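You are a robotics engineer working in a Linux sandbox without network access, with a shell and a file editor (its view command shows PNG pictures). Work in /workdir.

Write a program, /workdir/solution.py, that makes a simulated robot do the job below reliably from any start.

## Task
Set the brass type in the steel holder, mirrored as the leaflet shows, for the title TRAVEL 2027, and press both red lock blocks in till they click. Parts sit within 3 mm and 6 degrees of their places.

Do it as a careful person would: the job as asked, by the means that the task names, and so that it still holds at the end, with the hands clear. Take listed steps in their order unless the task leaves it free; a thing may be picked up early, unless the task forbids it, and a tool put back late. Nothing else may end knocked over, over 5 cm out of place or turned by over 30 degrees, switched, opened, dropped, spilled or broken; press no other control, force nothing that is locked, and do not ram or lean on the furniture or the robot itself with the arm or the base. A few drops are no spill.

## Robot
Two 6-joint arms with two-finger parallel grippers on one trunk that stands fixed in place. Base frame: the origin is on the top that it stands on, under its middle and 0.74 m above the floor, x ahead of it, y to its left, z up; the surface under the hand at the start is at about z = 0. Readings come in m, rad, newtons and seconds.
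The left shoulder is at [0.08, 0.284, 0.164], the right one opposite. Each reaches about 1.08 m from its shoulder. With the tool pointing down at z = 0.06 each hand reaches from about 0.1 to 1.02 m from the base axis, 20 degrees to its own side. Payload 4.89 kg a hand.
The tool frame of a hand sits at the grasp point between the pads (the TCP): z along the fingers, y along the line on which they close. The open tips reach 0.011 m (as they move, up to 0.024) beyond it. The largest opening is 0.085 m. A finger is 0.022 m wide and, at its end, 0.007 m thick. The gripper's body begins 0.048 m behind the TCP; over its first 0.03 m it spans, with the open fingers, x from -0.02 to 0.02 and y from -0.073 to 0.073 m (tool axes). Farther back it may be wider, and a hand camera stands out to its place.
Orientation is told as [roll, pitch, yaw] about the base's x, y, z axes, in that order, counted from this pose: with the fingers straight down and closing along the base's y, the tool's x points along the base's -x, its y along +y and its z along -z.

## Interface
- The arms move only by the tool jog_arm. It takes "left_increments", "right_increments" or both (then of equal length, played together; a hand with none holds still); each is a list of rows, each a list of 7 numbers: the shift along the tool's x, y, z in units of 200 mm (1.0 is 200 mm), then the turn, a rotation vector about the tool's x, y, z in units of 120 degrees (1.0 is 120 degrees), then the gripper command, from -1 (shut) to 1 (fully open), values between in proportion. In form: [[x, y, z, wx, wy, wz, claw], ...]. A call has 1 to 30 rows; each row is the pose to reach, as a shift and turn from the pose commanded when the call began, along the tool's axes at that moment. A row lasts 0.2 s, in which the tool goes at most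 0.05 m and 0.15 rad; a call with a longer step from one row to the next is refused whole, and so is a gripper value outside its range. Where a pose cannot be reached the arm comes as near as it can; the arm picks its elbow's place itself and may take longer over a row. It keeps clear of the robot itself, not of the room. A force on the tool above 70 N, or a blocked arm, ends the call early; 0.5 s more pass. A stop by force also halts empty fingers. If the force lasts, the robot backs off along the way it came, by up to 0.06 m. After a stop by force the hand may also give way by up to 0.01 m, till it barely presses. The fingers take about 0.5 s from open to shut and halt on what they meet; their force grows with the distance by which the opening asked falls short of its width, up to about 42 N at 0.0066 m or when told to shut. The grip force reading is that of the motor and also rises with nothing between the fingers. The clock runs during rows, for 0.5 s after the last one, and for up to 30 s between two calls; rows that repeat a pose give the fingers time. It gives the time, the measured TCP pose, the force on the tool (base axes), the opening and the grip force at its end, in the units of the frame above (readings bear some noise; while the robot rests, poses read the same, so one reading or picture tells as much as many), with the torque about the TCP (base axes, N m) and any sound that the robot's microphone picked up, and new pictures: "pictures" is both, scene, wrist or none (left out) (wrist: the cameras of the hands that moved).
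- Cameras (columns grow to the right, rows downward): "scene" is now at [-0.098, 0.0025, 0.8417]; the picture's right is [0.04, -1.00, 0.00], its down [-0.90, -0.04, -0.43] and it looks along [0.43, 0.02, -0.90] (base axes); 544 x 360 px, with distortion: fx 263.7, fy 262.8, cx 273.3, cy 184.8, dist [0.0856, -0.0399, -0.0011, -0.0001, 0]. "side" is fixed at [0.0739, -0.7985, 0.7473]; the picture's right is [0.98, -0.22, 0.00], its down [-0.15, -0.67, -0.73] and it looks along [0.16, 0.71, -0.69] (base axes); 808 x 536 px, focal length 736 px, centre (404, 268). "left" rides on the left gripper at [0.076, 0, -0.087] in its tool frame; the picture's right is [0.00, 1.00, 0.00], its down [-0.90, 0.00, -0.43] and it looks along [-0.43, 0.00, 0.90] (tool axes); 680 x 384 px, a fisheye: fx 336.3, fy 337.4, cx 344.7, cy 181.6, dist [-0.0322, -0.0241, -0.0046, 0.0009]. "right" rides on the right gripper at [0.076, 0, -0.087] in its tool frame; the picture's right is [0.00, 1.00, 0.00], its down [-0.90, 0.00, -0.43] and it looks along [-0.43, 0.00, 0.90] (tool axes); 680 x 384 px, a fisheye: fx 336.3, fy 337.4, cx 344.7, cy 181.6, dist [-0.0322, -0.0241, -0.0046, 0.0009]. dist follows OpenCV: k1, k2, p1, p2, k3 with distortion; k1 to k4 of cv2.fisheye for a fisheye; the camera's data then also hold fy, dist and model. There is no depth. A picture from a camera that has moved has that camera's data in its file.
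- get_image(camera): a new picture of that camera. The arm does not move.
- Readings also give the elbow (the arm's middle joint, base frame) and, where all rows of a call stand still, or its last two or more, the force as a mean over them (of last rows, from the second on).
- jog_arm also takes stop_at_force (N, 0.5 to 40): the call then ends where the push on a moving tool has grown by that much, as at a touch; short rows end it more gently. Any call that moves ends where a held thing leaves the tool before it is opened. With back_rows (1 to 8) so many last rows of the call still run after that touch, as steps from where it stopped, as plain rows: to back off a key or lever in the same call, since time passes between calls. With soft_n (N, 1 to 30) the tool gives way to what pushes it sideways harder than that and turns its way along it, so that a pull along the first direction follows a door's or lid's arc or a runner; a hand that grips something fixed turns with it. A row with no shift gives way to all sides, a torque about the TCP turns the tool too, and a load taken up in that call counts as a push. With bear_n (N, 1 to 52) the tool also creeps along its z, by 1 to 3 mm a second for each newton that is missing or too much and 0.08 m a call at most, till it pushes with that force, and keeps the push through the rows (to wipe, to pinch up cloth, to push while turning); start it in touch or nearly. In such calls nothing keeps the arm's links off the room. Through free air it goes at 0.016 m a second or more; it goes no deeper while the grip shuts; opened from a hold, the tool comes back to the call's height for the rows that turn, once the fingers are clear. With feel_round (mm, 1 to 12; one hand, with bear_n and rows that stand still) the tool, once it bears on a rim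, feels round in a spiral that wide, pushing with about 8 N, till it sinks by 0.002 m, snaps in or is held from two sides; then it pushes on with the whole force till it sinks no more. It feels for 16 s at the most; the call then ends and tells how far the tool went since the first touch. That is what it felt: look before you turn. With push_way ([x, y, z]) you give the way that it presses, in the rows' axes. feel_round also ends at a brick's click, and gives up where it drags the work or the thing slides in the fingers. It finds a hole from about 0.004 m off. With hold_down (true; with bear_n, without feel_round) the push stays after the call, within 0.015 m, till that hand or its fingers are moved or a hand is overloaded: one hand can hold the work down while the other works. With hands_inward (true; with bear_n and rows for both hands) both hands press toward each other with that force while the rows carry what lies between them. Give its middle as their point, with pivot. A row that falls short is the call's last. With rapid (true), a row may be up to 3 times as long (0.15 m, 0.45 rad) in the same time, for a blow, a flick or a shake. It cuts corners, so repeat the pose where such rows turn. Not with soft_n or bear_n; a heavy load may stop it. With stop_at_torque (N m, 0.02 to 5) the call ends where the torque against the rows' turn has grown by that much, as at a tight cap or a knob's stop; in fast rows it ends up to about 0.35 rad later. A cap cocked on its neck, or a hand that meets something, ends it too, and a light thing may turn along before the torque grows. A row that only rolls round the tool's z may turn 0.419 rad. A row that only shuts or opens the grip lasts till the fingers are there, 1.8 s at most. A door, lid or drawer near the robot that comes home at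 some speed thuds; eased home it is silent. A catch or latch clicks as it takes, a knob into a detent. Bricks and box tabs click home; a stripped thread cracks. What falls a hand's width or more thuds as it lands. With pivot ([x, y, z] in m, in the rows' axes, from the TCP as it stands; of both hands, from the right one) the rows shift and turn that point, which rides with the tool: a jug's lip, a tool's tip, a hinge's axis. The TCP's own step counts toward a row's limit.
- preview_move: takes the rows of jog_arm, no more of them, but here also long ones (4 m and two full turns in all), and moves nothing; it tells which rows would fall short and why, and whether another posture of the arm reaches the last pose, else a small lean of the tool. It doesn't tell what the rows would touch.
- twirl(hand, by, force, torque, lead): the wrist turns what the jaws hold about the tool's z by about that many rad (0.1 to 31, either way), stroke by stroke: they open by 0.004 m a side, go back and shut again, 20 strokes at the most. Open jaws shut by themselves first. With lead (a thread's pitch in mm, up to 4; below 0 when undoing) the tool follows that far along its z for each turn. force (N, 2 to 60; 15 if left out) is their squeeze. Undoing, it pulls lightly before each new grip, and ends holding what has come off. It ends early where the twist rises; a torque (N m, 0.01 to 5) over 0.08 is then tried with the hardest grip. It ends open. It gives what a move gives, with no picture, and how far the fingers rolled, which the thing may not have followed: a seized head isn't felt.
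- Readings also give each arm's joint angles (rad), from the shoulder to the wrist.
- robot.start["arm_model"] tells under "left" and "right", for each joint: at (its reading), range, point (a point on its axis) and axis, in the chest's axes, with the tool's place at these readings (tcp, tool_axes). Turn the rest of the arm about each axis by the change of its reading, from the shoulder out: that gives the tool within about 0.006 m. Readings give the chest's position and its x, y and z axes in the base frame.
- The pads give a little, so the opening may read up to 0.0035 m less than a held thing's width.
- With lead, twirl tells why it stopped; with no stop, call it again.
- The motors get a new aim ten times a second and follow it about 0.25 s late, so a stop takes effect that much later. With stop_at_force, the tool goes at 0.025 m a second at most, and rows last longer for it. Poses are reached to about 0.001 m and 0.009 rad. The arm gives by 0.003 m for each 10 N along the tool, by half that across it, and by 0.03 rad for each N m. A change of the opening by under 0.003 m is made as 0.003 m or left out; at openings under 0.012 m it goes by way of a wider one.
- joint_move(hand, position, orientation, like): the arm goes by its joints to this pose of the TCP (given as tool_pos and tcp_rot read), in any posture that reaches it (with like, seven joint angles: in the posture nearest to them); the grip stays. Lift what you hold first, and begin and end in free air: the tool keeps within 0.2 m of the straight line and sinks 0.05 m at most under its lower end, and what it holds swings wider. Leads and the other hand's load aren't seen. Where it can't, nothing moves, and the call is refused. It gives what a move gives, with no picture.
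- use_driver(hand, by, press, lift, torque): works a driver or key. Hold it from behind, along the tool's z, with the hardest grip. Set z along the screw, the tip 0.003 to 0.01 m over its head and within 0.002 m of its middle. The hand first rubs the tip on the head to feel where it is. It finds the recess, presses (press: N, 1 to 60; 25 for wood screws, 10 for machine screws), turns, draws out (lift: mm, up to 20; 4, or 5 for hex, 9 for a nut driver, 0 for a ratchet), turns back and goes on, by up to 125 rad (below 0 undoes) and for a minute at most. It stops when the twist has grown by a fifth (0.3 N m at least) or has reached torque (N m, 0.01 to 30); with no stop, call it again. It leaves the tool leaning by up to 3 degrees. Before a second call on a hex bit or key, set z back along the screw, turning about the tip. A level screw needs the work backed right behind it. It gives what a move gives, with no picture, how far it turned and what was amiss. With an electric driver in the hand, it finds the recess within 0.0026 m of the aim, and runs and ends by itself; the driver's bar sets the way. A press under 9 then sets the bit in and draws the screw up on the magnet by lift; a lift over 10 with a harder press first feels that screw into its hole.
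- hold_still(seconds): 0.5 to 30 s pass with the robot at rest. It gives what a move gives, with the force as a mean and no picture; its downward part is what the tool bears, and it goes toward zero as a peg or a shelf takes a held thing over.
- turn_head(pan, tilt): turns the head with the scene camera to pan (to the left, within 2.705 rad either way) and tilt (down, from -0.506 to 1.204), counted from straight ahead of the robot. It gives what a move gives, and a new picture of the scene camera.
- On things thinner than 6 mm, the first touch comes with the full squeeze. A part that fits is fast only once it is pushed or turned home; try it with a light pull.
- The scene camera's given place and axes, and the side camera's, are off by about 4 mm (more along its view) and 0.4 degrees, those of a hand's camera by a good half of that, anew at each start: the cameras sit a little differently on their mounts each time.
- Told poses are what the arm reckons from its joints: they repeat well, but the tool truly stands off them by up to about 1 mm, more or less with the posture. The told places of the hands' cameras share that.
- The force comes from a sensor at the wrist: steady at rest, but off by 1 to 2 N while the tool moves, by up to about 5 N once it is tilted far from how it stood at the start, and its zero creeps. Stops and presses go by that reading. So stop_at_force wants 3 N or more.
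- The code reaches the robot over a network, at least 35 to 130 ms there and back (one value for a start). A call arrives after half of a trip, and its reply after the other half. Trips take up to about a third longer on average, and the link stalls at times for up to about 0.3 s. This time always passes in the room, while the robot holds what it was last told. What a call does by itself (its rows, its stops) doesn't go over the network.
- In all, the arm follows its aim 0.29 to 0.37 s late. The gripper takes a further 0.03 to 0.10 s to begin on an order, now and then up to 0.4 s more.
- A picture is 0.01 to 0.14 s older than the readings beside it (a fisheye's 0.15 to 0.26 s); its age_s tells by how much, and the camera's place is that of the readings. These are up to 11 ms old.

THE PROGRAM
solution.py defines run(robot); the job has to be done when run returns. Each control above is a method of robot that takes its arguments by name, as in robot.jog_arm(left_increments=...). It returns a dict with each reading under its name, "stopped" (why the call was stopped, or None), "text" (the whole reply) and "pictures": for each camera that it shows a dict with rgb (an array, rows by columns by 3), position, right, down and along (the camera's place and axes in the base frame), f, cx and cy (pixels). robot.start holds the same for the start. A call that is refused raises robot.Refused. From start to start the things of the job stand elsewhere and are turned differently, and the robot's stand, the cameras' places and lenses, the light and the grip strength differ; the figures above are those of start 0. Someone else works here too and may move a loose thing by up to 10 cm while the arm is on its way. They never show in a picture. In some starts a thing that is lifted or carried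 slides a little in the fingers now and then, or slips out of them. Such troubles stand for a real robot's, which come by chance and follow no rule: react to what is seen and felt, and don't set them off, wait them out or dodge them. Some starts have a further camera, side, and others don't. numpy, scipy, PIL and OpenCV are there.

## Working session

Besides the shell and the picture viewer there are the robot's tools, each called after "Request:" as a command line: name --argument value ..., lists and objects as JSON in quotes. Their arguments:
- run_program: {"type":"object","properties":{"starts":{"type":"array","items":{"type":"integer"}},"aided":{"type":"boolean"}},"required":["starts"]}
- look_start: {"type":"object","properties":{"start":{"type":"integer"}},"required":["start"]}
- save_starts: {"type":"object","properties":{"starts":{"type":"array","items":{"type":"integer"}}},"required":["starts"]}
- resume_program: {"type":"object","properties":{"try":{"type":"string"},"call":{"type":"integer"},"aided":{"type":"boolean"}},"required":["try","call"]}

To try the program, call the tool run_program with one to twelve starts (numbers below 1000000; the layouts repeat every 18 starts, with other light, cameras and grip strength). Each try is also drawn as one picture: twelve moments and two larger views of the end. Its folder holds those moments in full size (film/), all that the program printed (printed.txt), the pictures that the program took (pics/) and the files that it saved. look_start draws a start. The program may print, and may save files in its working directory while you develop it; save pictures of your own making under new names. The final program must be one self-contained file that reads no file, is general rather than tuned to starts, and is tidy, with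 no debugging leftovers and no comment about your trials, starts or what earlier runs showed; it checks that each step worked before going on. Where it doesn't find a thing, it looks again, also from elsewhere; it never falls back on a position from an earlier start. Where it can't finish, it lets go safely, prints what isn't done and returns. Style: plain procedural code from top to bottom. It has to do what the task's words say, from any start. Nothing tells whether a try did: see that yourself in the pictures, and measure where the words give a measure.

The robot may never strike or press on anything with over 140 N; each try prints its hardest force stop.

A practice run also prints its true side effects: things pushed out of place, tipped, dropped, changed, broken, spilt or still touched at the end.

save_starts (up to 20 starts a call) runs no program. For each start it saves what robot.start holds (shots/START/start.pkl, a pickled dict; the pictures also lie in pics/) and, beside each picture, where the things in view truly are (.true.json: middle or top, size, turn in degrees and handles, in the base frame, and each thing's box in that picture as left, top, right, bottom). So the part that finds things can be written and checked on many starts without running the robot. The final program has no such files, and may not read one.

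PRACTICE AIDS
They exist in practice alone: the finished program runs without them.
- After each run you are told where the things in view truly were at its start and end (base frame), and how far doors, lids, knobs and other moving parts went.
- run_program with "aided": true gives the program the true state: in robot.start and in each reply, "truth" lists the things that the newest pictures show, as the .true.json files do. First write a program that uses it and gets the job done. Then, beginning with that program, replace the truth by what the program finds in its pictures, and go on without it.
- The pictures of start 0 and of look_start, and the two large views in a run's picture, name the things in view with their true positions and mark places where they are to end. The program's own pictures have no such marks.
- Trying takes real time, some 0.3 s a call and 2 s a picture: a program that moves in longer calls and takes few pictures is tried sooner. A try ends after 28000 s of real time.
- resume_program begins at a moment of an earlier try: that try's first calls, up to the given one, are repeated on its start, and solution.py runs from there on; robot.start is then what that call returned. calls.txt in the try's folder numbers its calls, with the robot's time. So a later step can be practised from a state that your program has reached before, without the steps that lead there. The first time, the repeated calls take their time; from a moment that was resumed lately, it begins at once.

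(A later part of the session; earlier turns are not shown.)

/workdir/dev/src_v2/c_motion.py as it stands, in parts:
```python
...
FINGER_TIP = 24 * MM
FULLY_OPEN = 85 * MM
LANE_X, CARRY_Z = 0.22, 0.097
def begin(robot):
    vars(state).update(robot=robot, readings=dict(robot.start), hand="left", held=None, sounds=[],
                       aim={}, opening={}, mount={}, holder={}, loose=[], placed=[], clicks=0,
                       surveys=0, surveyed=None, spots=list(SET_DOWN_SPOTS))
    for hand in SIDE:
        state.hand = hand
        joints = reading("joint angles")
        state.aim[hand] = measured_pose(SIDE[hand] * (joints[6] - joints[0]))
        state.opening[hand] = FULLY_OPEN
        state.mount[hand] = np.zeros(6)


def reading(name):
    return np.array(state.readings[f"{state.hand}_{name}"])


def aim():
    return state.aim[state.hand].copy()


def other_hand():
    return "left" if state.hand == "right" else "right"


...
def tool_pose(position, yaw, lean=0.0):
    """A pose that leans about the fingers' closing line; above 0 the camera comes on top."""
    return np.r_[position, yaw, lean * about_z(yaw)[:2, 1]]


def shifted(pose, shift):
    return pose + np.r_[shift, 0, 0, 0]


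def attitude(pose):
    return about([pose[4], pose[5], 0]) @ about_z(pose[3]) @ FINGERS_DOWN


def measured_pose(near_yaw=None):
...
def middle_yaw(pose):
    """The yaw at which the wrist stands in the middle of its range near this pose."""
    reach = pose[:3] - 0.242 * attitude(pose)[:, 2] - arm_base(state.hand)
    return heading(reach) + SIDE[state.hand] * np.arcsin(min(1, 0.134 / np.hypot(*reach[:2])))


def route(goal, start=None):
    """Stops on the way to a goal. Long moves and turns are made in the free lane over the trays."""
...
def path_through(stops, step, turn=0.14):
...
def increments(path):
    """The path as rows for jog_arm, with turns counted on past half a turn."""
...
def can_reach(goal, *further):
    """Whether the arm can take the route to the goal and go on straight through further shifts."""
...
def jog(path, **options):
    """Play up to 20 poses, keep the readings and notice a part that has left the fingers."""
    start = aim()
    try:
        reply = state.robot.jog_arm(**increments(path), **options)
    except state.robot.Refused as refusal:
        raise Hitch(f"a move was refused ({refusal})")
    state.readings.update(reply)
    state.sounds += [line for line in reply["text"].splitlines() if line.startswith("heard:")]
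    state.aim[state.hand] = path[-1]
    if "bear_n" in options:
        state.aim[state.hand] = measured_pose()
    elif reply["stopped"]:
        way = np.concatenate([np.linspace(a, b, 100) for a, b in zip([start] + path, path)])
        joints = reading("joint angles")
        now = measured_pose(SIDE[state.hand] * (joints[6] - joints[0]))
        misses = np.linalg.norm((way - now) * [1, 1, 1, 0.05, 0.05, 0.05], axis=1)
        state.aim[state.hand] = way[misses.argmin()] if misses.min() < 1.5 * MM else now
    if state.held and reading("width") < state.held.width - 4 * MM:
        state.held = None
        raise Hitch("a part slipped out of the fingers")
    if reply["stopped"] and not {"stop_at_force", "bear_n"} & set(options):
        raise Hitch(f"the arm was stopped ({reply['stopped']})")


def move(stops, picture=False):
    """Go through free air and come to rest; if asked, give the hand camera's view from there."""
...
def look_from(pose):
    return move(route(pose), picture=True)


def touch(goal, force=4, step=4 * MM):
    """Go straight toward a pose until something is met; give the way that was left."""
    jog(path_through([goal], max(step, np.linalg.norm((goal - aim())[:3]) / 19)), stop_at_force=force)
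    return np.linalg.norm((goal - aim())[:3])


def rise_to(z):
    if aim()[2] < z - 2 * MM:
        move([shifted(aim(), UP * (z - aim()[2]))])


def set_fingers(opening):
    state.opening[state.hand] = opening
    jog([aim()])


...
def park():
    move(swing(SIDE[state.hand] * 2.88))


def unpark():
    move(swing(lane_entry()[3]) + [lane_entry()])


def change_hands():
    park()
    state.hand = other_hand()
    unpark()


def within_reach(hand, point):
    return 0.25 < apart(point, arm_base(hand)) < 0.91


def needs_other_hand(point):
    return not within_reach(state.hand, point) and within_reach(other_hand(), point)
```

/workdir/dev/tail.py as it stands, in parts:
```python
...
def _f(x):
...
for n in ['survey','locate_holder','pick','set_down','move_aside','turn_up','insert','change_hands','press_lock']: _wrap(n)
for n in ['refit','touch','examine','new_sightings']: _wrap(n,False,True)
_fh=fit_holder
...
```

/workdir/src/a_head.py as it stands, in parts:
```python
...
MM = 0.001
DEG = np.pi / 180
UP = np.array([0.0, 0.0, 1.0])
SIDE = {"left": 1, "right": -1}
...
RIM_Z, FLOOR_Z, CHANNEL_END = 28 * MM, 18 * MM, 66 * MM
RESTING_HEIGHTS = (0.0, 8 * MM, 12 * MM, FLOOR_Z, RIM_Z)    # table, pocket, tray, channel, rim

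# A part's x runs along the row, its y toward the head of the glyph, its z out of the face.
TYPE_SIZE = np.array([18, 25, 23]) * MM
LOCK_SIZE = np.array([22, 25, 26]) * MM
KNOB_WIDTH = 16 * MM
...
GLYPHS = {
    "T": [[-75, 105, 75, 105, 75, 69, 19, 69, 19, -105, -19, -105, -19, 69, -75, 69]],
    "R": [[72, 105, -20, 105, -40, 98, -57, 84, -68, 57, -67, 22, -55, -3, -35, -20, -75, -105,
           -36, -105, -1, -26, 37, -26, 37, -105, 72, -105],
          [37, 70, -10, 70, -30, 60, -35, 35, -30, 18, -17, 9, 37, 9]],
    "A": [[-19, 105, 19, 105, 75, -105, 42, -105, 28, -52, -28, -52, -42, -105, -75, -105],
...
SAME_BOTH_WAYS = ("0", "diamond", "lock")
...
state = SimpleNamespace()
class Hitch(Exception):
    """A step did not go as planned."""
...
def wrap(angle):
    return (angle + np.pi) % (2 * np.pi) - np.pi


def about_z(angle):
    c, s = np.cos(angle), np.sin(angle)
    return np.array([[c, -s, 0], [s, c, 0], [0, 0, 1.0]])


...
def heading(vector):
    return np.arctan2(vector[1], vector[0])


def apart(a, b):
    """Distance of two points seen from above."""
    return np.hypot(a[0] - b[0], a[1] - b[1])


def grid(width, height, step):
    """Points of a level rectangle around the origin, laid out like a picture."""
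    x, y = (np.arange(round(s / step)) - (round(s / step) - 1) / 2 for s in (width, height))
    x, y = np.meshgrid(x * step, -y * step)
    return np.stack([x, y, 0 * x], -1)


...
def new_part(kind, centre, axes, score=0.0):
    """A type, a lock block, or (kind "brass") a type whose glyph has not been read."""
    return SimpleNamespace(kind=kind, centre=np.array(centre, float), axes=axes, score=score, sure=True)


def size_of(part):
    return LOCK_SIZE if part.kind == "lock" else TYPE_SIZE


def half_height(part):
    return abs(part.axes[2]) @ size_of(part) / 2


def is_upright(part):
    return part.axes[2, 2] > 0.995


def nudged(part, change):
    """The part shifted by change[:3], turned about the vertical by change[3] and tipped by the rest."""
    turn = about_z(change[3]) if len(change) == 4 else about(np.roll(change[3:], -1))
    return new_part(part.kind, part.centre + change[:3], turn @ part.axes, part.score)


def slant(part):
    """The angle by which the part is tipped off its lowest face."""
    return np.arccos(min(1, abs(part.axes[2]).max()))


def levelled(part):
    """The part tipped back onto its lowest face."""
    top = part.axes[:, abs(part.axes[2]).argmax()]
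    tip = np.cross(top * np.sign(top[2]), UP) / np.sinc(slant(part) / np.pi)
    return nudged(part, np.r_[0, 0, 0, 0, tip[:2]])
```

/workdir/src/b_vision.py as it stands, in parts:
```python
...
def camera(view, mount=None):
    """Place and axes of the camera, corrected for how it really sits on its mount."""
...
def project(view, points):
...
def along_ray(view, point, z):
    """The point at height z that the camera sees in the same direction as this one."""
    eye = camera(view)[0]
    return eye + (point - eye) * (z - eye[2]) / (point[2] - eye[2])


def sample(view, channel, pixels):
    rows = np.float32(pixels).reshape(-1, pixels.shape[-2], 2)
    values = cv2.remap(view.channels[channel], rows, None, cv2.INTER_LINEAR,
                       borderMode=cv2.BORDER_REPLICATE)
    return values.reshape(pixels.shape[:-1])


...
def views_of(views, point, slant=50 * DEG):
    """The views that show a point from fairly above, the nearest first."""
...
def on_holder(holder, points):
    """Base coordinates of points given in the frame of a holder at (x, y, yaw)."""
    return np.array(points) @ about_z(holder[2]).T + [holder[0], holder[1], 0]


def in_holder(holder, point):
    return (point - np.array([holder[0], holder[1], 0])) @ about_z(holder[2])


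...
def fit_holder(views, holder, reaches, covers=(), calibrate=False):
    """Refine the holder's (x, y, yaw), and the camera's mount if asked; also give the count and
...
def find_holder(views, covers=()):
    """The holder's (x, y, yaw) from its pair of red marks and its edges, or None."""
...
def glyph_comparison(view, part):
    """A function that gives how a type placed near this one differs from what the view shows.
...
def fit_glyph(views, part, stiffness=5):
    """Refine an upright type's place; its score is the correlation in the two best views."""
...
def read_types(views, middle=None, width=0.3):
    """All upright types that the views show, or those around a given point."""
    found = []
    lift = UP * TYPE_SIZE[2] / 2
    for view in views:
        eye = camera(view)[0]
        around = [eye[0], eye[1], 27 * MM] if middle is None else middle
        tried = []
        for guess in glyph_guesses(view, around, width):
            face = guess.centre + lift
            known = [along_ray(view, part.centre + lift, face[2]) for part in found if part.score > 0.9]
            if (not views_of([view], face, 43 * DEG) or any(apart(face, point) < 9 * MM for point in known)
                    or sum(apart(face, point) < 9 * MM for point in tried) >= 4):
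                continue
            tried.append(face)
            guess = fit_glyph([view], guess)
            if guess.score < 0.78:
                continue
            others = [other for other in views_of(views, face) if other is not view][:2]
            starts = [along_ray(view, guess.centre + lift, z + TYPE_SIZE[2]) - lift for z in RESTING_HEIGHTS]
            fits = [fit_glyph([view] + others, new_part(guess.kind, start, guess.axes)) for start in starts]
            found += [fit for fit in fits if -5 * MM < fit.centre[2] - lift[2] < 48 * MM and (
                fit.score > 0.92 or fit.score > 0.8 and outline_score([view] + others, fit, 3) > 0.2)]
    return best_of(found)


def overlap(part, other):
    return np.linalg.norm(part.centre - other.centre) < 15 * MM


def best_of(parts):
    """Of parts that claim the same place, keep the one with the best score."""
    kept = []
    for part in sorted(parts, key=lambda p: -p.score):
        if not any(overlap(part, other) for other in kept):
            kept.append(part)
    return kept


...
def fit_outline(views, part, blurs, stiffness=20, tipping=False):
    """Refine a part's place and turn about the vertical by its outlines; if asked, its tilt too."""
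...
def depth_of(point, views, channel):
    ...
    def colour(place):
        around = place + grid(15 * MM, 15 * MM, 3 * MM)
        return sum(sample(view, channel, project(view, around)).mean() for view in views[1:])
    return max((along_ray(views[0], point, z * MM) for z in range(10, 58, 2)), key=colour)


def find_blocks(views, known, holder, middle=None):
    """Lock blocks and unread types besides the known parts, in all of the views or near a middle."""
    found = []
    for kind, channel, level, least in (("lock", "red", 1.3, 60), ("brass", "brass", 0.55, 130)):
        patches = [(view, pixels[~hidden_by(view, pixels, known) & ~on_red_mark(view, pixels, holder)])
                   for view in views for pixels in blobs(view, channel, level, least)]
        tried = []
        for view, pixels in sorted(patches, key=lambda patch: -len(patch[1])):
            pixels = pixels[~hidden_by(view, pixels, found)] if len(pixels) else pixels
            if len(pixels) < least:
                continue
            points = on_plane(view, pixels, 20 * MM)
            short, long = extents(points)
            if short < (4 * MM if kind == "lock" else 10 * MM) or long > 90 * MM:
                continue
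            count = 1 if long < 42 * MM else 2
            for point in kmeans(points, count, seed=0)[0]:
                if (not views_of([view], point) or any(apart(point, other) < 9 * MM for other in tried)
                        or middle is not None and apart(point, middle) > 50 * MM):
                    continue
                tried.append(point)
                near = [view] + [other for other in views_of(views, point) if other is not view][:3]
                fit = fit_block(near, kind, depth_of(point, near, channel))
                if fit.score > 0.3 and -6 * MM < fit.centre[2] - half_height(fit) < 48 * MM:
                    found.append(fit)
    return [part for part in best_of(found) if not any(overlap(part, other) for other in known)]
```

```bash
cd /workdir && python3 - <<'E'
p='src/b_vision.py'; s=open(p).read()
s=s.replace('''        return sum(sample(view, channel, project(view, around)).mean() for view in views[1:])
    return max((along_ray(views[0], point, z * MM) for z in range(10, 58, 2)), key=colour)''','''        return sum(sample(view, channel, project(view, around)).mean() for view in views[1:])
    heights = sorted(np.arange(10, 58, 2) * MM, key=lambda z: abs(z - 20 * MM))
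    return max((along_ray(views[0], point, z) for z in heights), key=colour)''')
s=s.replace('''                if fit.score > 0.3 and -6 * MM < fit.centre[2] - half_height(fit) < 48 * MM:
                    found.append(fit)''','''                # Red print on the leaflet is told from a block by its height and its poor fit.
                highest, enough = (48 * MM, 0.3) if fit.centre[0] < LEAFLET_X else (8 * MM, 0.45)
                if fit.score > enough and -12 * MM < foot_of(fit) < highest:
                    found.append(fit)''')
s=s.replace('''            starts = [along_ray(view, guess.centre + lift, z + TYPE_SIZE[2]) - lift for z in RESTING_HEIGHTS]''','''            starts = [along_ray(view, guess.centre + lift, z * MM) - lift for z in range(23, 64, 10)]''')
s=s.replace("-5 * MM < fit.centre[2] - lift[2] < 48 * MM","-8 * MM < foot_of(fit) < 48 * MM")
s=s.replace('''def best_of(parts):
    """Of parts that claim the same place, keep the one with the best score."""
    kept = []
    for part in sorted(parts, key=lambda p: -p.score):
        if not any(overlap(part, other) for other in kept):
            kept.append(part)
    return kept
''','''def first_of(parts):
    """Of parts that claim the same place, keep the first."""
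    kept = []
    for part in parts:
        if not any(overlap(part, other) for other in kept):
            kept.append(part)
    return kept


def best_of(parts):
    return first_of(sorted(parts, key=lambda part: -part.score))
''')
s=s.replace('''    return np.linalg.norm(part.centre - other.centre) < 15 * MM''','''    return np.linalg.norm((part.centre - other.centre) * [1, 1, 0.8]) < 14 * MM''')
open(p,'w').write(s)

p='src/a_head.py'; s=open(p).read()
s=s.replace('''def is_upright(part):''','''def foot_of(part):
    return part.centre[2] - half_height(part)


def is_upright(part):''')
s=s.replace('''# A part's x runs''','''LEAFLET_X = 0.3    # the leaflet leans back from about here

# A part's x runs''').replace('tray, channel, rim\n\nLEAFLET','tray, channel, rim\nLEAFLET')
open(p,'w').write(s)

p='src/c_motion.py'; s=open(p).read()
s=s.replace('''                       surveys=0, surveyed=None, spots=list(SET_DOWN_SPOTS))''','''                       surveys=0, surveyed=None, spots=list(SET_DOWN_SPOTS), failed_grasps=[])''')
s=s.replace('''    if state.held and reading("width") < state.held.width - 4 * MM:''','''    if state.held and reading("width") < KNOB_WIDTH - 5 * MM:''')
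s=s.replace('''def touch(goal, force=4, step=4 * MM):
    """Go straight toward a pose until something is met; give the way that was left."""
    jog(path_through([goal], max(step, np.linalg.norm((goal - aim())[:3]) / 19)), stop_at_force=force)
    return np.linalg.norm((goal - aim())[:3])
''','''def touch(goal, force=4, step=5 * MM):
    """Go straight toward a pose until something is met; give the way that was left."""
    jog(path_through([goal], max(step, np.linalg.norm((goal - aim())[:3]) / 19)), stop_at_force=force)
    return np.linalg.norm((goal - aim())[:3])
''')
open(p,'w').write(s)
E
cat > src/d_task.py <<'E'
# ---------------------------------------------------------------- looking for things

# Where the tool stands for each of four views, as its lead over the point looked at and its height.
WIDE_STANCES = [(0.033, CARRY_Z), (0.017, 0.15)] * 2
CLOSE_STANCES = [(-0.01, CARRY_Z)] * 4


def slots():
    """Kind and centre, in the holder's frame, of each place in the order of the leaflet."""
    return [SimpleNamespace(kind=kind, centre=np.array(
                [-CHANNEL_END + 12 * MM, y, FLOOR_Z + LOCK_SIZE[2] / 2] if kind == "lock" else
                [CHANNEL_END - (i + 0.5) * TYPE_SIZE[0], y, FLOOR_Z + TYPE_SIZE[2] / 2]))
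            for y, kinds in ROWS for i, kind in enumerate(kinds)]


def holder_now():
    """The holder as the working hand measured it; the arms differ by a millimetre or so."""
    return state.holder.get(state.hand, state.holder.get(other_hand()))


def part_in(slot, holder):
    return new_part(slot.kind, on_holder(holder, slot.centre), about_z(holder[2]))


def placed_parts():
    return [part_in(slot, holder_now()) for slot in state.placed]


def leaflet_room(pose):
    """How far the hand and its camera stay from the nearest place that the leaflet can have."""
    corners = [[0.1, 0, -0.087], [0, 0.073, -0.048], [0, -0.073, -0.048], [0, 0.04, 0.02], [0, -0.04, 0.02]]
    return min(LEAFLET_X + 0.5 * z - x + max(0, abs(y) - 0.33)
               for x, y, z in pose[:3] + corners @ attitude(pose).T)


def lane_views(variant):
    """Views along the lane, from the holder out over the far tray; variants look from elsewhere."""
    way = -SIDE[state.hand]
    x, z, yaw = [(LANE_X, 0.135, 90), (0.13, 0.135, 90), (0.25, 0.17, -40), (0.23, 0.17, 170)][variant % 4]
    poses = [tool_pose([x, way * y, z], way * yaw * DEG) for y in np.arange(-0.14, 0.43, 0.08)]
    return [look_from(pose) for pose in poses if can_reach(pose)]


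def views_around(point, stances):
    """Views of a point from four sides; where there is no room, from nearer the table's middle."""
    middle = middle_yaw(tool_pose([point[0], point[1], 0.1], 0))
    inward = about_z(heading(np.array([0.2, np.clip(point[1], -0.2, 0.2)]) - point[:2]))[:, 0]
    turns = np.array([2.3, 0.8, -0.8, -2.3]) * (1 if aim()[3] > middle else -1)
    views = []
    for yaw, (lead, z) in zip(middle + turns, stances):
        stance = tool_pose(about_z(yaw) @ [lead, 0, z] + [point[0], point[1], 0], yaw)
        for retreat in (0, 0.03, 0.06):
            pose = shifted(stance, (inward + UP / 2) * retreat)
            if leaflet_room(pose) > 0.02 and can_reach(pose):
                views.append(look_from(pose))
                break
    return views


def locate_holder(views):
    """Find the holder and measure it; a hand's first measurement also calibrates its camera."""
    for variant in range(5):
        holder = find_holder(views)
        views = [] if holder is None else views_around(holder, WIDE_STANCES)
        for start in (holder, find_holder(views)) if views else ():
            if start is None:
                continue
            mount = state.mount[state.hand]
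            covers = [part_in(slot, start) for slot in state.placed]
            fit = fit_holder(views, start, [6, 4, 3, 2, 1.2, 1], covers, len(views) > 2 and not mount.any())
            if fit.share > 0.55:
                other = state.holder.get(other_hand(), fit.holder)
                if apart(other, fit.holder) > 3 * MM or abs(wrap(other[2] - fit.holder[2])) > 1.5 * DEG:
                    del state.holder[other_hand()]
                state.holder[state.hand] = fit.holder
                return
            state.mount[state.hand] = mount
        if find_holder(views) is None:
            views = lane_views(variant)
    raise Hitch("the holder was not found")


def holder_in(view, cover):
    """The holder as a close view shows it, if that is where it was measured; else None."""
    fit = fit_holder([view], holder_now(), [3, 2, 1.2], placed_parts() + [cover])
    return fit.holder if fit.share > 0.35 else None


def on_its_support(part):
    """The part at the height of the surface it stands on; not sure, if that is none of the known ones."""
    drop = min(np.array(RESTING_HEIGHTS) - foot_of(part), key=abs)
    part.sure = abs(drop) < 2 * MM and slant(part) < DEG
    return nudged(part, [0, 0, drop, 0]) if part.sure else part


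def take_stock(views, middle=None):
    """Note anew the loose parts in these views, or those near a middle, and the holder if it has moved."""
    holder = find_holder(views)
    if state.hand not in state.holder or holder is not None and apart(holder, holder_now()) > 5 * MM:
        locate_holder(views)
    placed = placed_parts()
    kept = [part for part in state.loose if len(views_of(views, part.centre, 38 * DEG)) < 2
            or middle is not None and apart(part.centre, middle) > 30 * MM]
    types = read_types(views) if middle is None else read_types(views, middle, 0.1)
    blocks = find_blocks(views, types + placed + (kept if middle is not None else []), holder_now(), middle)
    seen = [on_its_support(part) for part in types + blocks if not any(overlap(part, p) for p in placed)]
    for part in seen:
        part.sure &= part.kind != "brass" and len(views_of(views, part.centre, 43 * DEG)) > 1
    state.loose = first_of([part for part in seen if part.sure] + kept + seen)


def survey():
    """Look over the working hand's part of the table."""
    state.opening[state.hand] = FULLY_OPEN
    state.surveys += 1
    take_stock(lane_views((state.surveys - 1) // 2))
    state.surveyed = state.hand


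def examine(part):
    """Look at a part closely from all sides; give it as it is then seen."""
    state.opening[state.hand] = 0.06
    views = views_around(part.centre, CLOSE_STANCES)
    forget(part)
    take_stock(views, part.centre + UP * half_height(part))
    found = min(state.loose, key=lambda other: apart(other.centre, part.centre), default=None)
    if found is None or apart(found.centre, part.centre) > 25 * MM:
        raise Hitch(f"the {part.kind} is not where it was seen")
    found.sure = True
    return found


def forget(part):
    state.loose = [other for other in state.loose if other is not part]


def refit(view, part):
    """The part as one close view shows it at its known height, or None if it is not there."""
    if part.kind in GLYPHS:
        starts = [nudged(part, np.r_[shift, 0]) for shift in grid(7.5 * MM, 7.5 * MM, 2.5 * MM).reshape(-1, 3)]
        differs = glyph_comparison(view, part)
        fit = fit_glyph([view], min(starts, key=lambda start: np.sum(differs(start) ** 2)), 3000)
        return fit if fit.score > 0.75 else None
    fit = fit_outline([view], part, (6, 3, 1.5), 500)
    return fit if fit.score > 0.28 else None


def shows_in_place(view, part):
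    """Whether the view shows the part just where it should be."""
    seen = refit(view, part)
    return seen is not None and apart(seen.centre, part.centre) < 2.5 * MM and (
        part.kind == "lock" or abs(heading((seen.axes @ part.axes.T)[:, 0])) < 5 * DEG)


# ---------------------------------------------------------------- taking and putting down

HOVER = 50 * MM
ABOVE_ALL = 47 * MM
PAD_SHIFT = 3 * MM
KNOB_RISE = 11 * MM
FINGER_POINTS = np.array([[x, y, FINGER_TIP / MM - up] for x in (-12, -6, 0, 6, 12)
                          for y in (1, 4.5, 8, 11.5) for up in (0, 10, 20)]) * MM
SET_DOWN_SPOTS = [np.array([x, side * y, 0]) for y in (0.145, 0.19, 0.12) for x in (0.07, 0.04) for side in (1, -1)]


def grasp_pose(part, yaw, lean=0.0, shift=0.0):
    """The pose whose finger tips reach to the middle of a type or of a lock's base, shifted ahead."""
    ahead = about_z(yaw)[:, 0]
    base = -6.5 * MM * part.axes[:, 2] if part.kind == "lock" else 1.5 * MM * UP
    tips = part.centre + ahead * (base @ ahead + shift) + UP * min(base[2], 1.5 * MM)
    pose = tool_pose(tips, yaw, lean)
    return shifted(pose, -FINGER_TIP * attitude(pose)[:, 2])


def tips_height(pose):
    return pose[2] + FINGER_TIP * attitude(pose)[2, 2]


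def width_across(part, yaw):
    return abs(about_z(yaw)[:, 1] @ part.axes) @ size_of(part)


def crowding(part, grasp):
    """How much of the fingers would meet the holder or other parts, or has failed in this grasp before."""
    finger = FINGER_POINTS + [0, width_across(part, grasp[3]) / 2, 0]
    points = grasp[:3] + np.vstack([finger, finger * [1, -1, 1]]) @ attitude(grasp).T
    x, y, z = in_holder(holder_now(), points).T
    body, handle = (abs(x) < 79 * MM) & (abs(y) < 48 * MM), (abs(x) < 11 * MM) & (abs(y - 70 * MM) < 30 * MM)
    met = (body | handle) & (z < RIM_Z - 4 * MM)
    for other in state.loose + placed_parts():
        if not overlap(other, part) and apart(other.centre, part.centre) < 0.06:
            met |= (abs((points - other.centre) @ other.axes) < size_of(other) / 2).all(1)
    return met.sum() + 6 * sum(apart(failed, grasp) < 12 * MM and abs(np.sin(failed[3] - grasp[3])) < 0.3
                               for failed in state.failed_grasps)


def can_take(pose):
    return can_reach(shifted(pose, UP * HOVER), -UP * (HOVER + 2 * MM))


def carried(pose):
    """The held part as it is with the tool at this pose."""
    part, axes = state.held, attitude(pose)
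    return new_part(part.kind, pose[:3] + axes @ part.centre, axes @ part.axes)


def shut_on(part, least, most):
    set_fingers(0)
    if not least - 2.2 * MM < reading("width") < most + 2.2 * MM:
        raise Hitch(f"the fingers did not close on the {part.kind} as they should")


def pick(part, yaw, lean=0.0, shift=0.0):
    """Look at the part once more from just above, take it and lift it.

    An upright lock is held by its round knob, once a grip on its base has squared it up."""
    width = width_across(part, yaw)
    state.opening[state.hand] = width + (7 * MM if part.kind in GLYPHS else 10 * MM)
    seen = refit(look_from(shifted(grasp_pose(part, yaw, lean, shift), UP * HOVER)), part)
    forget(part)
    if seen is None:
        raise Hitch(f"the {part.kind} is not where it was seen")
    yaw = aim()[3] + wrap(yaw - aim()[3]) + heading((seen.axes @ part.axes.T)[:, 0])
    grasp = grasp_pose(seen, yaw, lean, shift)
    state.failed_grasps.append(grasp)
    move([shifted(grasp, UP * max(22 * MM, ABOVE_ALL - tips_height(grasp)))])
    short = touch(grasp)
    if short > 7 * MM or tips_height(aim()) > seen.centre[2] + half_height(seen) - 4.5 * MM:
        raise Hitch(f"the fingers met something beside the {part.kind}")
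    if short > 0.5 * MM:
        jog([shifted(aim(), UP * 0.7 * MM)])
    if part.kind == "lock" and is_upright(part):
        shut_on(part, width if short < 3 * MM else KNOB_WIDTH, width)
        set_fingers(width + 5 * MM)
        move([shifted(grasp, UP * KNOB_RISE)])
        shut_on(part, KNOB_WIDTH, KNOB_WIDTH)
    else:
        shut_on(part, KNOB_WIDTH, max(width, TYPE_SIZE[1]))
    state.failed_grasps.pop()
    pose = measured_pose()
    centre = (seen.centre - pose[:3]) @ attitude(pose) * [1, 0, 1]
    state.held = new_part(part.kind, centre, attitude(grasp).T @ seen.axes)
    rise_to(max(CARRY_Z, aim()[2] + 30 * MM))


def let_go(room=7 * MM):
    state.held = None
    set_fingers(min(reading("width") + room, FULLY_OPEN))


def free_spots():
    """Places behind the trays with nothing near, those on the hand's side of the table first."""
    def is_free(spot):
        x, y, _ = in_holder(holder_now(), spot)
        return (not (abs(x) < 0.115 and -0.085 < y < 0.13)
                and all(apart(spot, part.centre) > 55 * MM for part in state.loose))
    return sorted(filter(is_free, state.spots), key=lambda spot: spot[1] * aim()[1] < 0)


def set_down(yaws, lean):
    """Put the held part on a free spot, with the tool at the first of the yaws that it can reach."""
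    for spot, yaw in [(spot, yaw) for spot in free_spots() for yaw in yaws]:
        pose = tool_pose([0, 0, 0], yaw, lean)
        pose = shifted(pose, spot - carried(pose).centre + UP * half_height(carried(pose)))
        if can_take(pose):
            stops = route(shifted(pose, UP * HOVER))
            move(stops + [shifted(stops[-1], -UP * (HOVER - 32 * MM))])
            if touch(shifted(stops[-1], -UP * (HOVER + 8 * MM)), step=4 * MM) > 18 * MM:
                state.spots = [other for other in state.spots if apart(other, spot) > 40 * MM]
                raise Hitch("the spot to put a part down is taken")
            part = levelled(carried(measured_pose()))
            part.centre[2], part.sure = half_height(part), False
            let_go(12 * MM)
            state.loose.append(part)
            return rise_to(CARRY_Z)
    raise Hitch("no free spot to put a part down is in reach")


def is_set_down(part):
    return any(apart(part.centre, spot) < 25 * MM for spot in SET_DOWN_SPOTS) and foot_of(part) < 4 * MM


def open_directions():
    """Directions in which the hand has room to lean at the set-down spots, the best first."""
    return SIDE[state.hand] * np.array([25, 5, 45, -20]) * DEG


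def move_aside(part):
    """Take a part by whichever faces can be reached and put it where there is room all round."""
    def drawbacks(grasp):
        yaw, lean, shift = grasp
        skew = np.arccos(min(1, abs(about_z(yaw)[:, 1] @ part.axes).max()))
        pose = grasp_pose(part, *grasp)
        return (4 * crowding(part, pose) + 25 * skew + 10 * abs(lean) + 0.6 * abs(shift) / MM
                - min(0, leaflet_room(pose)) / MM)
    yaws = [heading(axis) + turn * DEG for axis in part.axes.T if abs(axis[2]) < 0.75
            for turn in (90, 65, 115, -90, -65, -115)]
    grasps = [(yaw, lean * DEG, shift * MM) for yaw in yaws
              for lean in (0, 12, -12, 24, -24, 36) for shift in (0, 4, -4, 8, -8)]
    out_of_reach = set()
    for yaw, lean, shift in sorted(grasps, key=drawbacks):
        if (yaw, lean) not in out_of_reach and can_take(grasp_pose(part, yaw, lean, shift)):
            pick(part, yaw, lean, shift)
            axes = levelled(part).axes
            front = axes[:, 2] if abs(axes[2, 2]) < 0.5 else axes[:, 0]
            turns = [direction + half for half in (0, np.pi) for direction in open_directions()]
            return set_down([yaw + turn - heading(front) for turn in turns], lean)
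        out_of_reach.add((yaw, lean))
    state.failed_grasps.append(grasp_pose(part, 0))
    change_hands()


def turn_up(part):
    """Bring a lying, tilted or unread part one step nearer to standing face up."""
    if is_set_down(part) and slant(part) < DEG and not is_upright(part):
        face_down = part.axes[2, 2] < -0.5
        yaws = heading(part.axes[:, 0]) + np.array([0, np.pi]) if face_down else [heading(part.axes[:, 2])]
        for yaw in yaws:
            grasp = grasp_pose(part, yaw, 50 * DEG)
            if np.cos(yaw - open_directions()[0]) > 0.6 and crowding(part, grasp) < 8 and can_take(grasp):
                pick(part, yaw, 50 * DEG)
                return set_down(open_directions() + np.pi, -30 * DEG)
    move_aside(part)


# ---------------------------------------------------------------- setting the holder

DROP_GAP = 4 * MM


def pose_for(slot, holder):
    """The tool pose that puts the held part into the channel, a small gap short of its slot."""
    pose = tool_pose([0, 0, 0], holder[2] - heading(carried(tool_pose([0, 0, 0], 0)).axes[:, 0]))
    return shifted(pose, on_holder(holder, slot.centre - [DROP_GAP, 0, 0]) - carried(pose).centre)


def take_for(part, slot):
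    """Pick the part up so that it can go straight into the slot; False if there is no such way."""
    ways = [part] + [nudged(part, [0, 0, 0, np.pi])] * (part.kind in SAME_BOTH_WAYS)
    short_of_slot = nudged(part_in(slot, holder_now()), np.r_[-DROP_GAP * about_z(holder_now()[2])[:, 0], 0])
    plans = []
    for way, half in [(way, half) for way in ways for half in (0, np.pi)]:
        yaw, shift = heading(way.axes[:, 0]) + half, -PAD_SHIFT * np.cos(half)
        take, put = grasp_pose(way, yaw, 0, shift), grasp_pose(short_of_slot, holder_now()[2] + half, 0, shift)
        room = min(leaflet_room(take), leaflet_room(put), 0.04)
        twist = max(abs(wrap(pose[3] - middle_yaw(pose))) for pose in (take, put))
        if crowding(way, take) < 2 and twist < 2.97:
            plans.append((twist - 100 * room, way, yaw, shift, take, put))
    for _, way, yaw, shift, take, put in sorted(plans, key=lambda plan: plan[0]):
        if can_take(take) and can_take(put):
            part.axes = way.axes
            pick(part, yaw, 0, shift)
            return True
    return False


def look_at_slot(slot):
    """Hold the part over its slot, check its seat in the fingers and measure the holder."""
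    for located in (False, True):
        above = pose_for(slot, holder_now())
        above[2] = CARRY_Z
        view = look_from(above)
        if not shows_in_place(view, carried(aim())):
            raise Hitch(f"the {slot.kind} has shifted in the fingers")
        holder = holder_in(view, carried(aim()))
        if holder is not None or located:
            return holder_now() if holder is None else holder
        locate_holder([view])


def lower_into_channel(floor):
    """Lower the tool to about this height; what lands on the rim feels for the channel."""
    touch(shifted(aim(), UP * (floor - 1.5 * MM - aim()[2])))
    for _ in range(2):
        if floor + 5 * MM < aim()[2] < floor + 14 * MM:
            jog([aim()], bear_n=8, feel_round=3)
    if aim()[2] > floor + 5 * MM:
        raise Hitch("it did not go into the channel")


def slide_up(goal, along):
    """Slide the held part along the row until it meets its neighbour, which is at about the goal."""
    for force in (4, 9):
        left = (goal - aim())[:3] @ along
        if left > 0.8 * MM:
            touch(shifted(aim(), along * (left + 2 * MM)), force, 1.5 * MM)
    if (goal - aim())[:3] @ along > 3 * MM:
        raise Hitch("something is in the way in the channel")


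def insert(slot):
    """Put the held part into its channel, close up to its neighbour."""
    holder = look_at_slot(slot)
    along = about_z(holder[2])[:, 0]
    seat = pose_for(slot, holder)
    seat[3] = aim()[3] + wrap(seat[3] - aim()[3])
    move([shifted(seat, UP * 27 * MM)])
    state.sounds.clear()
    if slot.kind == "lock":
        # The lock has a millimetre to spare on each side, so it feels for the row above the rim.
        short = touch(shifted(seat, UP * 13 * MM))
        if short > 5 * MM:
            raise Hitch("something is in the way over the channel")
        if short > 0.5 * MM:
            jog([shifted(aim(), UP * 2 * MM)])
        slide_up(shifted(seat, along * (DROP_GAP + 1.5 * MM)), along)
        jog([shifted(aim(), -along * 0.7 * MM)])
        lower_into_channel(seat[2])
    else:
        lower_into_channel(seat[2])
        jog([shifted(aim(), UP * 0.8 * MM)])
        slide_up(shifted(seat, along * DROP_GAP), along)
    let_go()
    view = move([np.r_[aim()[:2], CARRY_Z - 10 * MM, aim()[3:]]], picture=True)
    if holder_in(view, part_in(slot, holder)) is None:
        locate_holder([view])
        holder = holder_now()
    if not shows_in_place(view, part_in(slot, holder)):
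        raise Hitch("it does not sit in its place")
    state.placed.append(slot)


def clicked():
    return any("snap" in sound or "click" in sound for sound in state.sounds)


def press_lock(slot):
    """Press the lock's knob with the shut fingers, harder and harder until it clicks."""
    knob = part_in(slot, holder_now()).centre + UP * (LOCK_SIZE[2] / 2 + FINGER_TIP)
    pose = tool_pose(knob - about_z(holder_now()[2])[:, 0] * 2 * MM, aim()[3])
    set_fingers(0)
    move(route(shifted(pose, UP * 10 * MM)))
    touch(shifted(aim(), -UP * 14 * MM), step=2 * MM)
    for force in (15, 30, 42, 52):
        if not clicked():
            jog([aim()] * 6, bear_n=force)
    rise_to(CARRY_Z + 10 * MM)
    if not clicked():
        raise Hitch("it did not click")
    state.clicks += 1


def get_clear():
    """After a hitch, get clear of everything, with an empty hand."""
    if aim()[2] > 0.25:
        unpark()
    if not state.held and state.opening[state.hand] == 0:
        let_go(10 * MM)
    rise_to(CARRY_Z)
    if state.held:
        lean = aim()[4:] @ about_z(aim()[3])[:2, 1]
        set_down([direction + half for half in (0, np.pi) for direction in open_directions()], lean)


def is_on_holder(part):
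    x, y, _ = in_holder(holder_now(), part.centre)
    return abs(x) < 88 * MM and abs(y) < 57 * MM and part.centre[2] > 20 * MM


def next_step(slot):
    """Do the next thing that brings a part into this slot."""
    def effort(part):
        return (not is_set_down(part), not within_reach(state.hand, part.centre), not part.sure, -part.score)
    parts = [part for part in state.loose
             if sum(apart(part.centre, grasp) < 25 * MM for grasp in state.failed_grasps) < 6]
    in_the_way = [part for part in parts if is_on_holder(part)]
    ready = [part for part in parts if part.kind == slot.kind and is_upright(part)]
    lying = [part for part in parts if part.kind == ("lock" if slot.kind == "lock" else "brass")]
    part = min(in_the_way or ready or lying, key=effort, default=None)
    if state.hand not in state.holder or part is None and state.surveyed != state.hand:
        survey()
    elif part is None or needs_other_hand(part.centre):
        change_hands()
    elif not part.sure:
        examine(part)
    elif part.kind == "brass" or not is_upright(part):
        turn_up(part)
    elif part.kind == slot.kind and take_for(part, slot):
        insert(slot)
    elif is_set_down(part):
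        change_hands()
    else:
        move_aside(part)


def persist(step, slot, is_done):
    """Repeat a step until its work is done; after a hitch, look round the place where it happened."""
    hitches, scene = 0, None
    state.surveys, state.failed_grasps = 0, []
    for _ in range(80):
        if is_done() or hitches > 12 or state.surveys > 10:
            break
        try:
            get_clear()
            if scene is not None:
                state.opening[state.hand] = FULLY_OPEN
                take_stock(views_around(scene, WIDE_STANCES))
            scene = None
            step(slot)
        except Hitch as hitch:
            print(f"Hitch with the {slot.kind}: {hitch}.")
            hitches += 1
            scene = aim()[:3] if aim()[2] < 0.25 and scene is None else None
            state.surveyed = None
    return is_done()


def set_title():
    """Fill the slots in the leaflet's order, pressing each lock home once it is in."""
    for count, slot in enumerate(slots()):
        if not persist(next_step, slot, lambda: len(state.placed) > count):
            return
        locks = sum(other.kind == "lock" for other in state.placed)
        if not persist(press_lock, slot, lambda: state.clicks == locks):
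            return


def run(robot):
    begin(robot)
    state.hand = "left"
    change_hands()
    set_title()
    get_clear()
    park()
    for slot in slots()[len(state.placed):]:
        print(f"Not done: the {slot.kind} is not set.")
    if state.clicks < len(ROWS):
        print(f"Not done: {len(ROWS) - state.clicks} of the lock blocks did not click.")
E
sed -i "s/for n in \['refit','touch','examine','new_sightings'\]: _wrap(n,False,True)/for n in ['refit','touch','examine']: _wrap(n,False,True)\n_ts=take_stock\ndef take_stock(v,m=None):\n    old=list(state.loose); _ts(v,m); print('%6.1f   stock %d views'%(state.readings['clock'],len(v)),_f([p for p in state.loose if not any(p is o or np.linalg.norm(p.centre-o.centre)<.003 and p.kind==o.kind for o in old)]),'gone',[o.kind for o in old if not any(overlap(p,o) for p in state.loose)])/" dev/tail.py && dev/build.sh dev
```

```text
1393 solution.py
```

```bash
cd /workdir && python3 - <<'E'
p='src/d_task.py'; s=open(p).read()
s=s.replace("jog([shifted(aim(), -along * 0.7 * MM)])","jog([shifted(aim(), -along * 0.9 * MM)])")
s=s.replace('''    elif part.kind == slot.kind and take_for(part, slot):
        insert(slot)
    elif is_set_down(part):
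        change_hands()
''','''    elif part.kind == slot.kind and sits_in(part, slot):
        forget(part)
        state.placed.append(slot)
    elif part.kind == slot.kind and take_for(part, slot):
        insert(slot)
    elif is_set_down(part) and state.offered is not part:
        state.offered = part
        change_hands()
''')
s=s.replace('''def next_step(slot):''','''def sits_in(part, slot):
    wanted = part_in(slot, holder_now())
    turn = heading((part.axes @ wanted.axes.T)[:, 0])
    return (apart(part.centre, wanted.centre) < 2 * MM and abs(part.centre[2] - wanted.centre[2]) < 3.5 * MM
            and (abs(np.sin(turn)) if slot.kind in SAME_BOTH_WAYS else abs(turn)) < 5 * DEG)


def next_step(slot):''')
a=s.index('def run(robot)')
s=s[:a]+'''def release():
    """Get the hand empty and clear; a part for which there is no spot is put down where the hand is."""
    try:
        get_clear()
    except Hitch:
        if state.held:
            touch(shifted(aim(), -UP * aim()[2]))
            let_go()
        rise_to(CARRY_Z)


def attempt(action):
    for _ in range(3):
        try:
            return action()
        except Hitch as hitch:
            print(f"Hitch: {hitch}.")


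def run(robot):
    begin(robot)
    state.hand = "left"
    attempt(park)
    state.hand = "right"
    attempt(unpark)
    set_title()
    attempt(release)
    attempt(park)
    for slot in slots()[len(state.placed):]:
        print(f"Not done: the {slot.kind} is not set.")
    if state.clicks < len(ROWS):
        print(f"Not done: {len(ROWS) - state.clicks} of the lock blocks did not click.")
'''
open(p,'w').write(s)
p='src/c_motion.py'; s=open(p).read()
s=s.replace("surveys=0, surveyed=None, spots=list(SET_DOWN_SPOTS), failed_grasps=[])","surveys=0, surveyed=None, offered=None, spots=list(SET_DOWN_SPOTS), failed_grasps=[])")
open(p,'w').write(s)
E
cat > dev/inject.py <<'E'

# ============ fault injection ============
import random as _rnd
_jog2=jog; _inj=dict(n=0,rng=None,plan=None)
_pick2=pick
def pick(*a,**k):
    if _inj['rng'] is None: _inj['rng']=_rnd.Random(int(abs(state.robot.start['left_tool_pos'][0])*1e4)+int(state.robot.start['pictures']['left']['rgb'].sum()%1000))
    r=_inj['rng']
    _inj['plan']=r.choice([r.randrange(0,3),r.randrange(3,25),r.randrange(3,25)]) if r.random()<(0.6 if a[0].kind=='lock' else 0.3) and _inj['n']<6 else None
    return _pick2(*a,**k)
def jog(path,**o):
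    if state.held and _inj['plan'] is not None and not set(o)&{'stop_at_force','bear_n'}:
        k=_inj['plan']
        if k<len(path):
            _inj['plan']=None; _inj['n']+=1
            path=path[:k+2]; rows=increments(path)
            for r in rows[state.hand+'_increments'][k:]: r[6]=-0.1
            state.readings.update(state.robot.jog_arm(**rows)); state.aim[state.hand]=path[-1]
            print('%6.1f ***** DROP'%state.readings['clock'],state.held.kind,_f(path[-1]))
            move([shifted(aim(),UP*.012)]) if False else None
            held,state.held=state.held,None; state.opening[state.hand]=.038; move([shifted(aim(),UP*.012)]); state.held=held
            state.opening[state.hand]=0
            return _jog2([aim()])
        _inj['plan']-=len(path)
    return _jog2(path,**o)
E
cat > dev/build.sh <<'E'
#!/bin/bash
cd /workdir; cat src/[a-z]_*.py > solution.py
[ -n "$1" ] && cat dev/tail.py >> solution.py
[ "$1" = inject ] && cat dev/inject.py >> solution.py
python3 -c "import solution"; rm -rf __pycache__; wc -l solution.py
E
python3 - <<'E'
p='/workdir/dev/tail.py'; s=open(p).read()
# trace goes to a file, only hitches are printed
s=s.replace("_log=[]\n","_log=[]\n_print=print; _trace=open('trace.txt','w') if __name__!='solution' or True else None\ndef print(*a,**k):\n    k.pop('flush',None); _print(*a,file=_trace,flush=True)\n    if str(a[0]).startswith(('Hitch','Not done','real')) or 'DROP' in str(a[0]): _print('%.0f'%state.readings['clock'],*a)\n")
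s=s.replace("_trace=open('trace.txt','w') if __name__!='solution' or True else None","_trace=None").replace("k.pop('flush',None); _print","global _trace\n    _trace=_trace or open('trace.txt','w'); _print")
open(p,'w').write(s)
E
dev/build.sh dev; python3 -m pyflakes solution.py 2>/dev/null | head
```

```text
1430 solution.py
```

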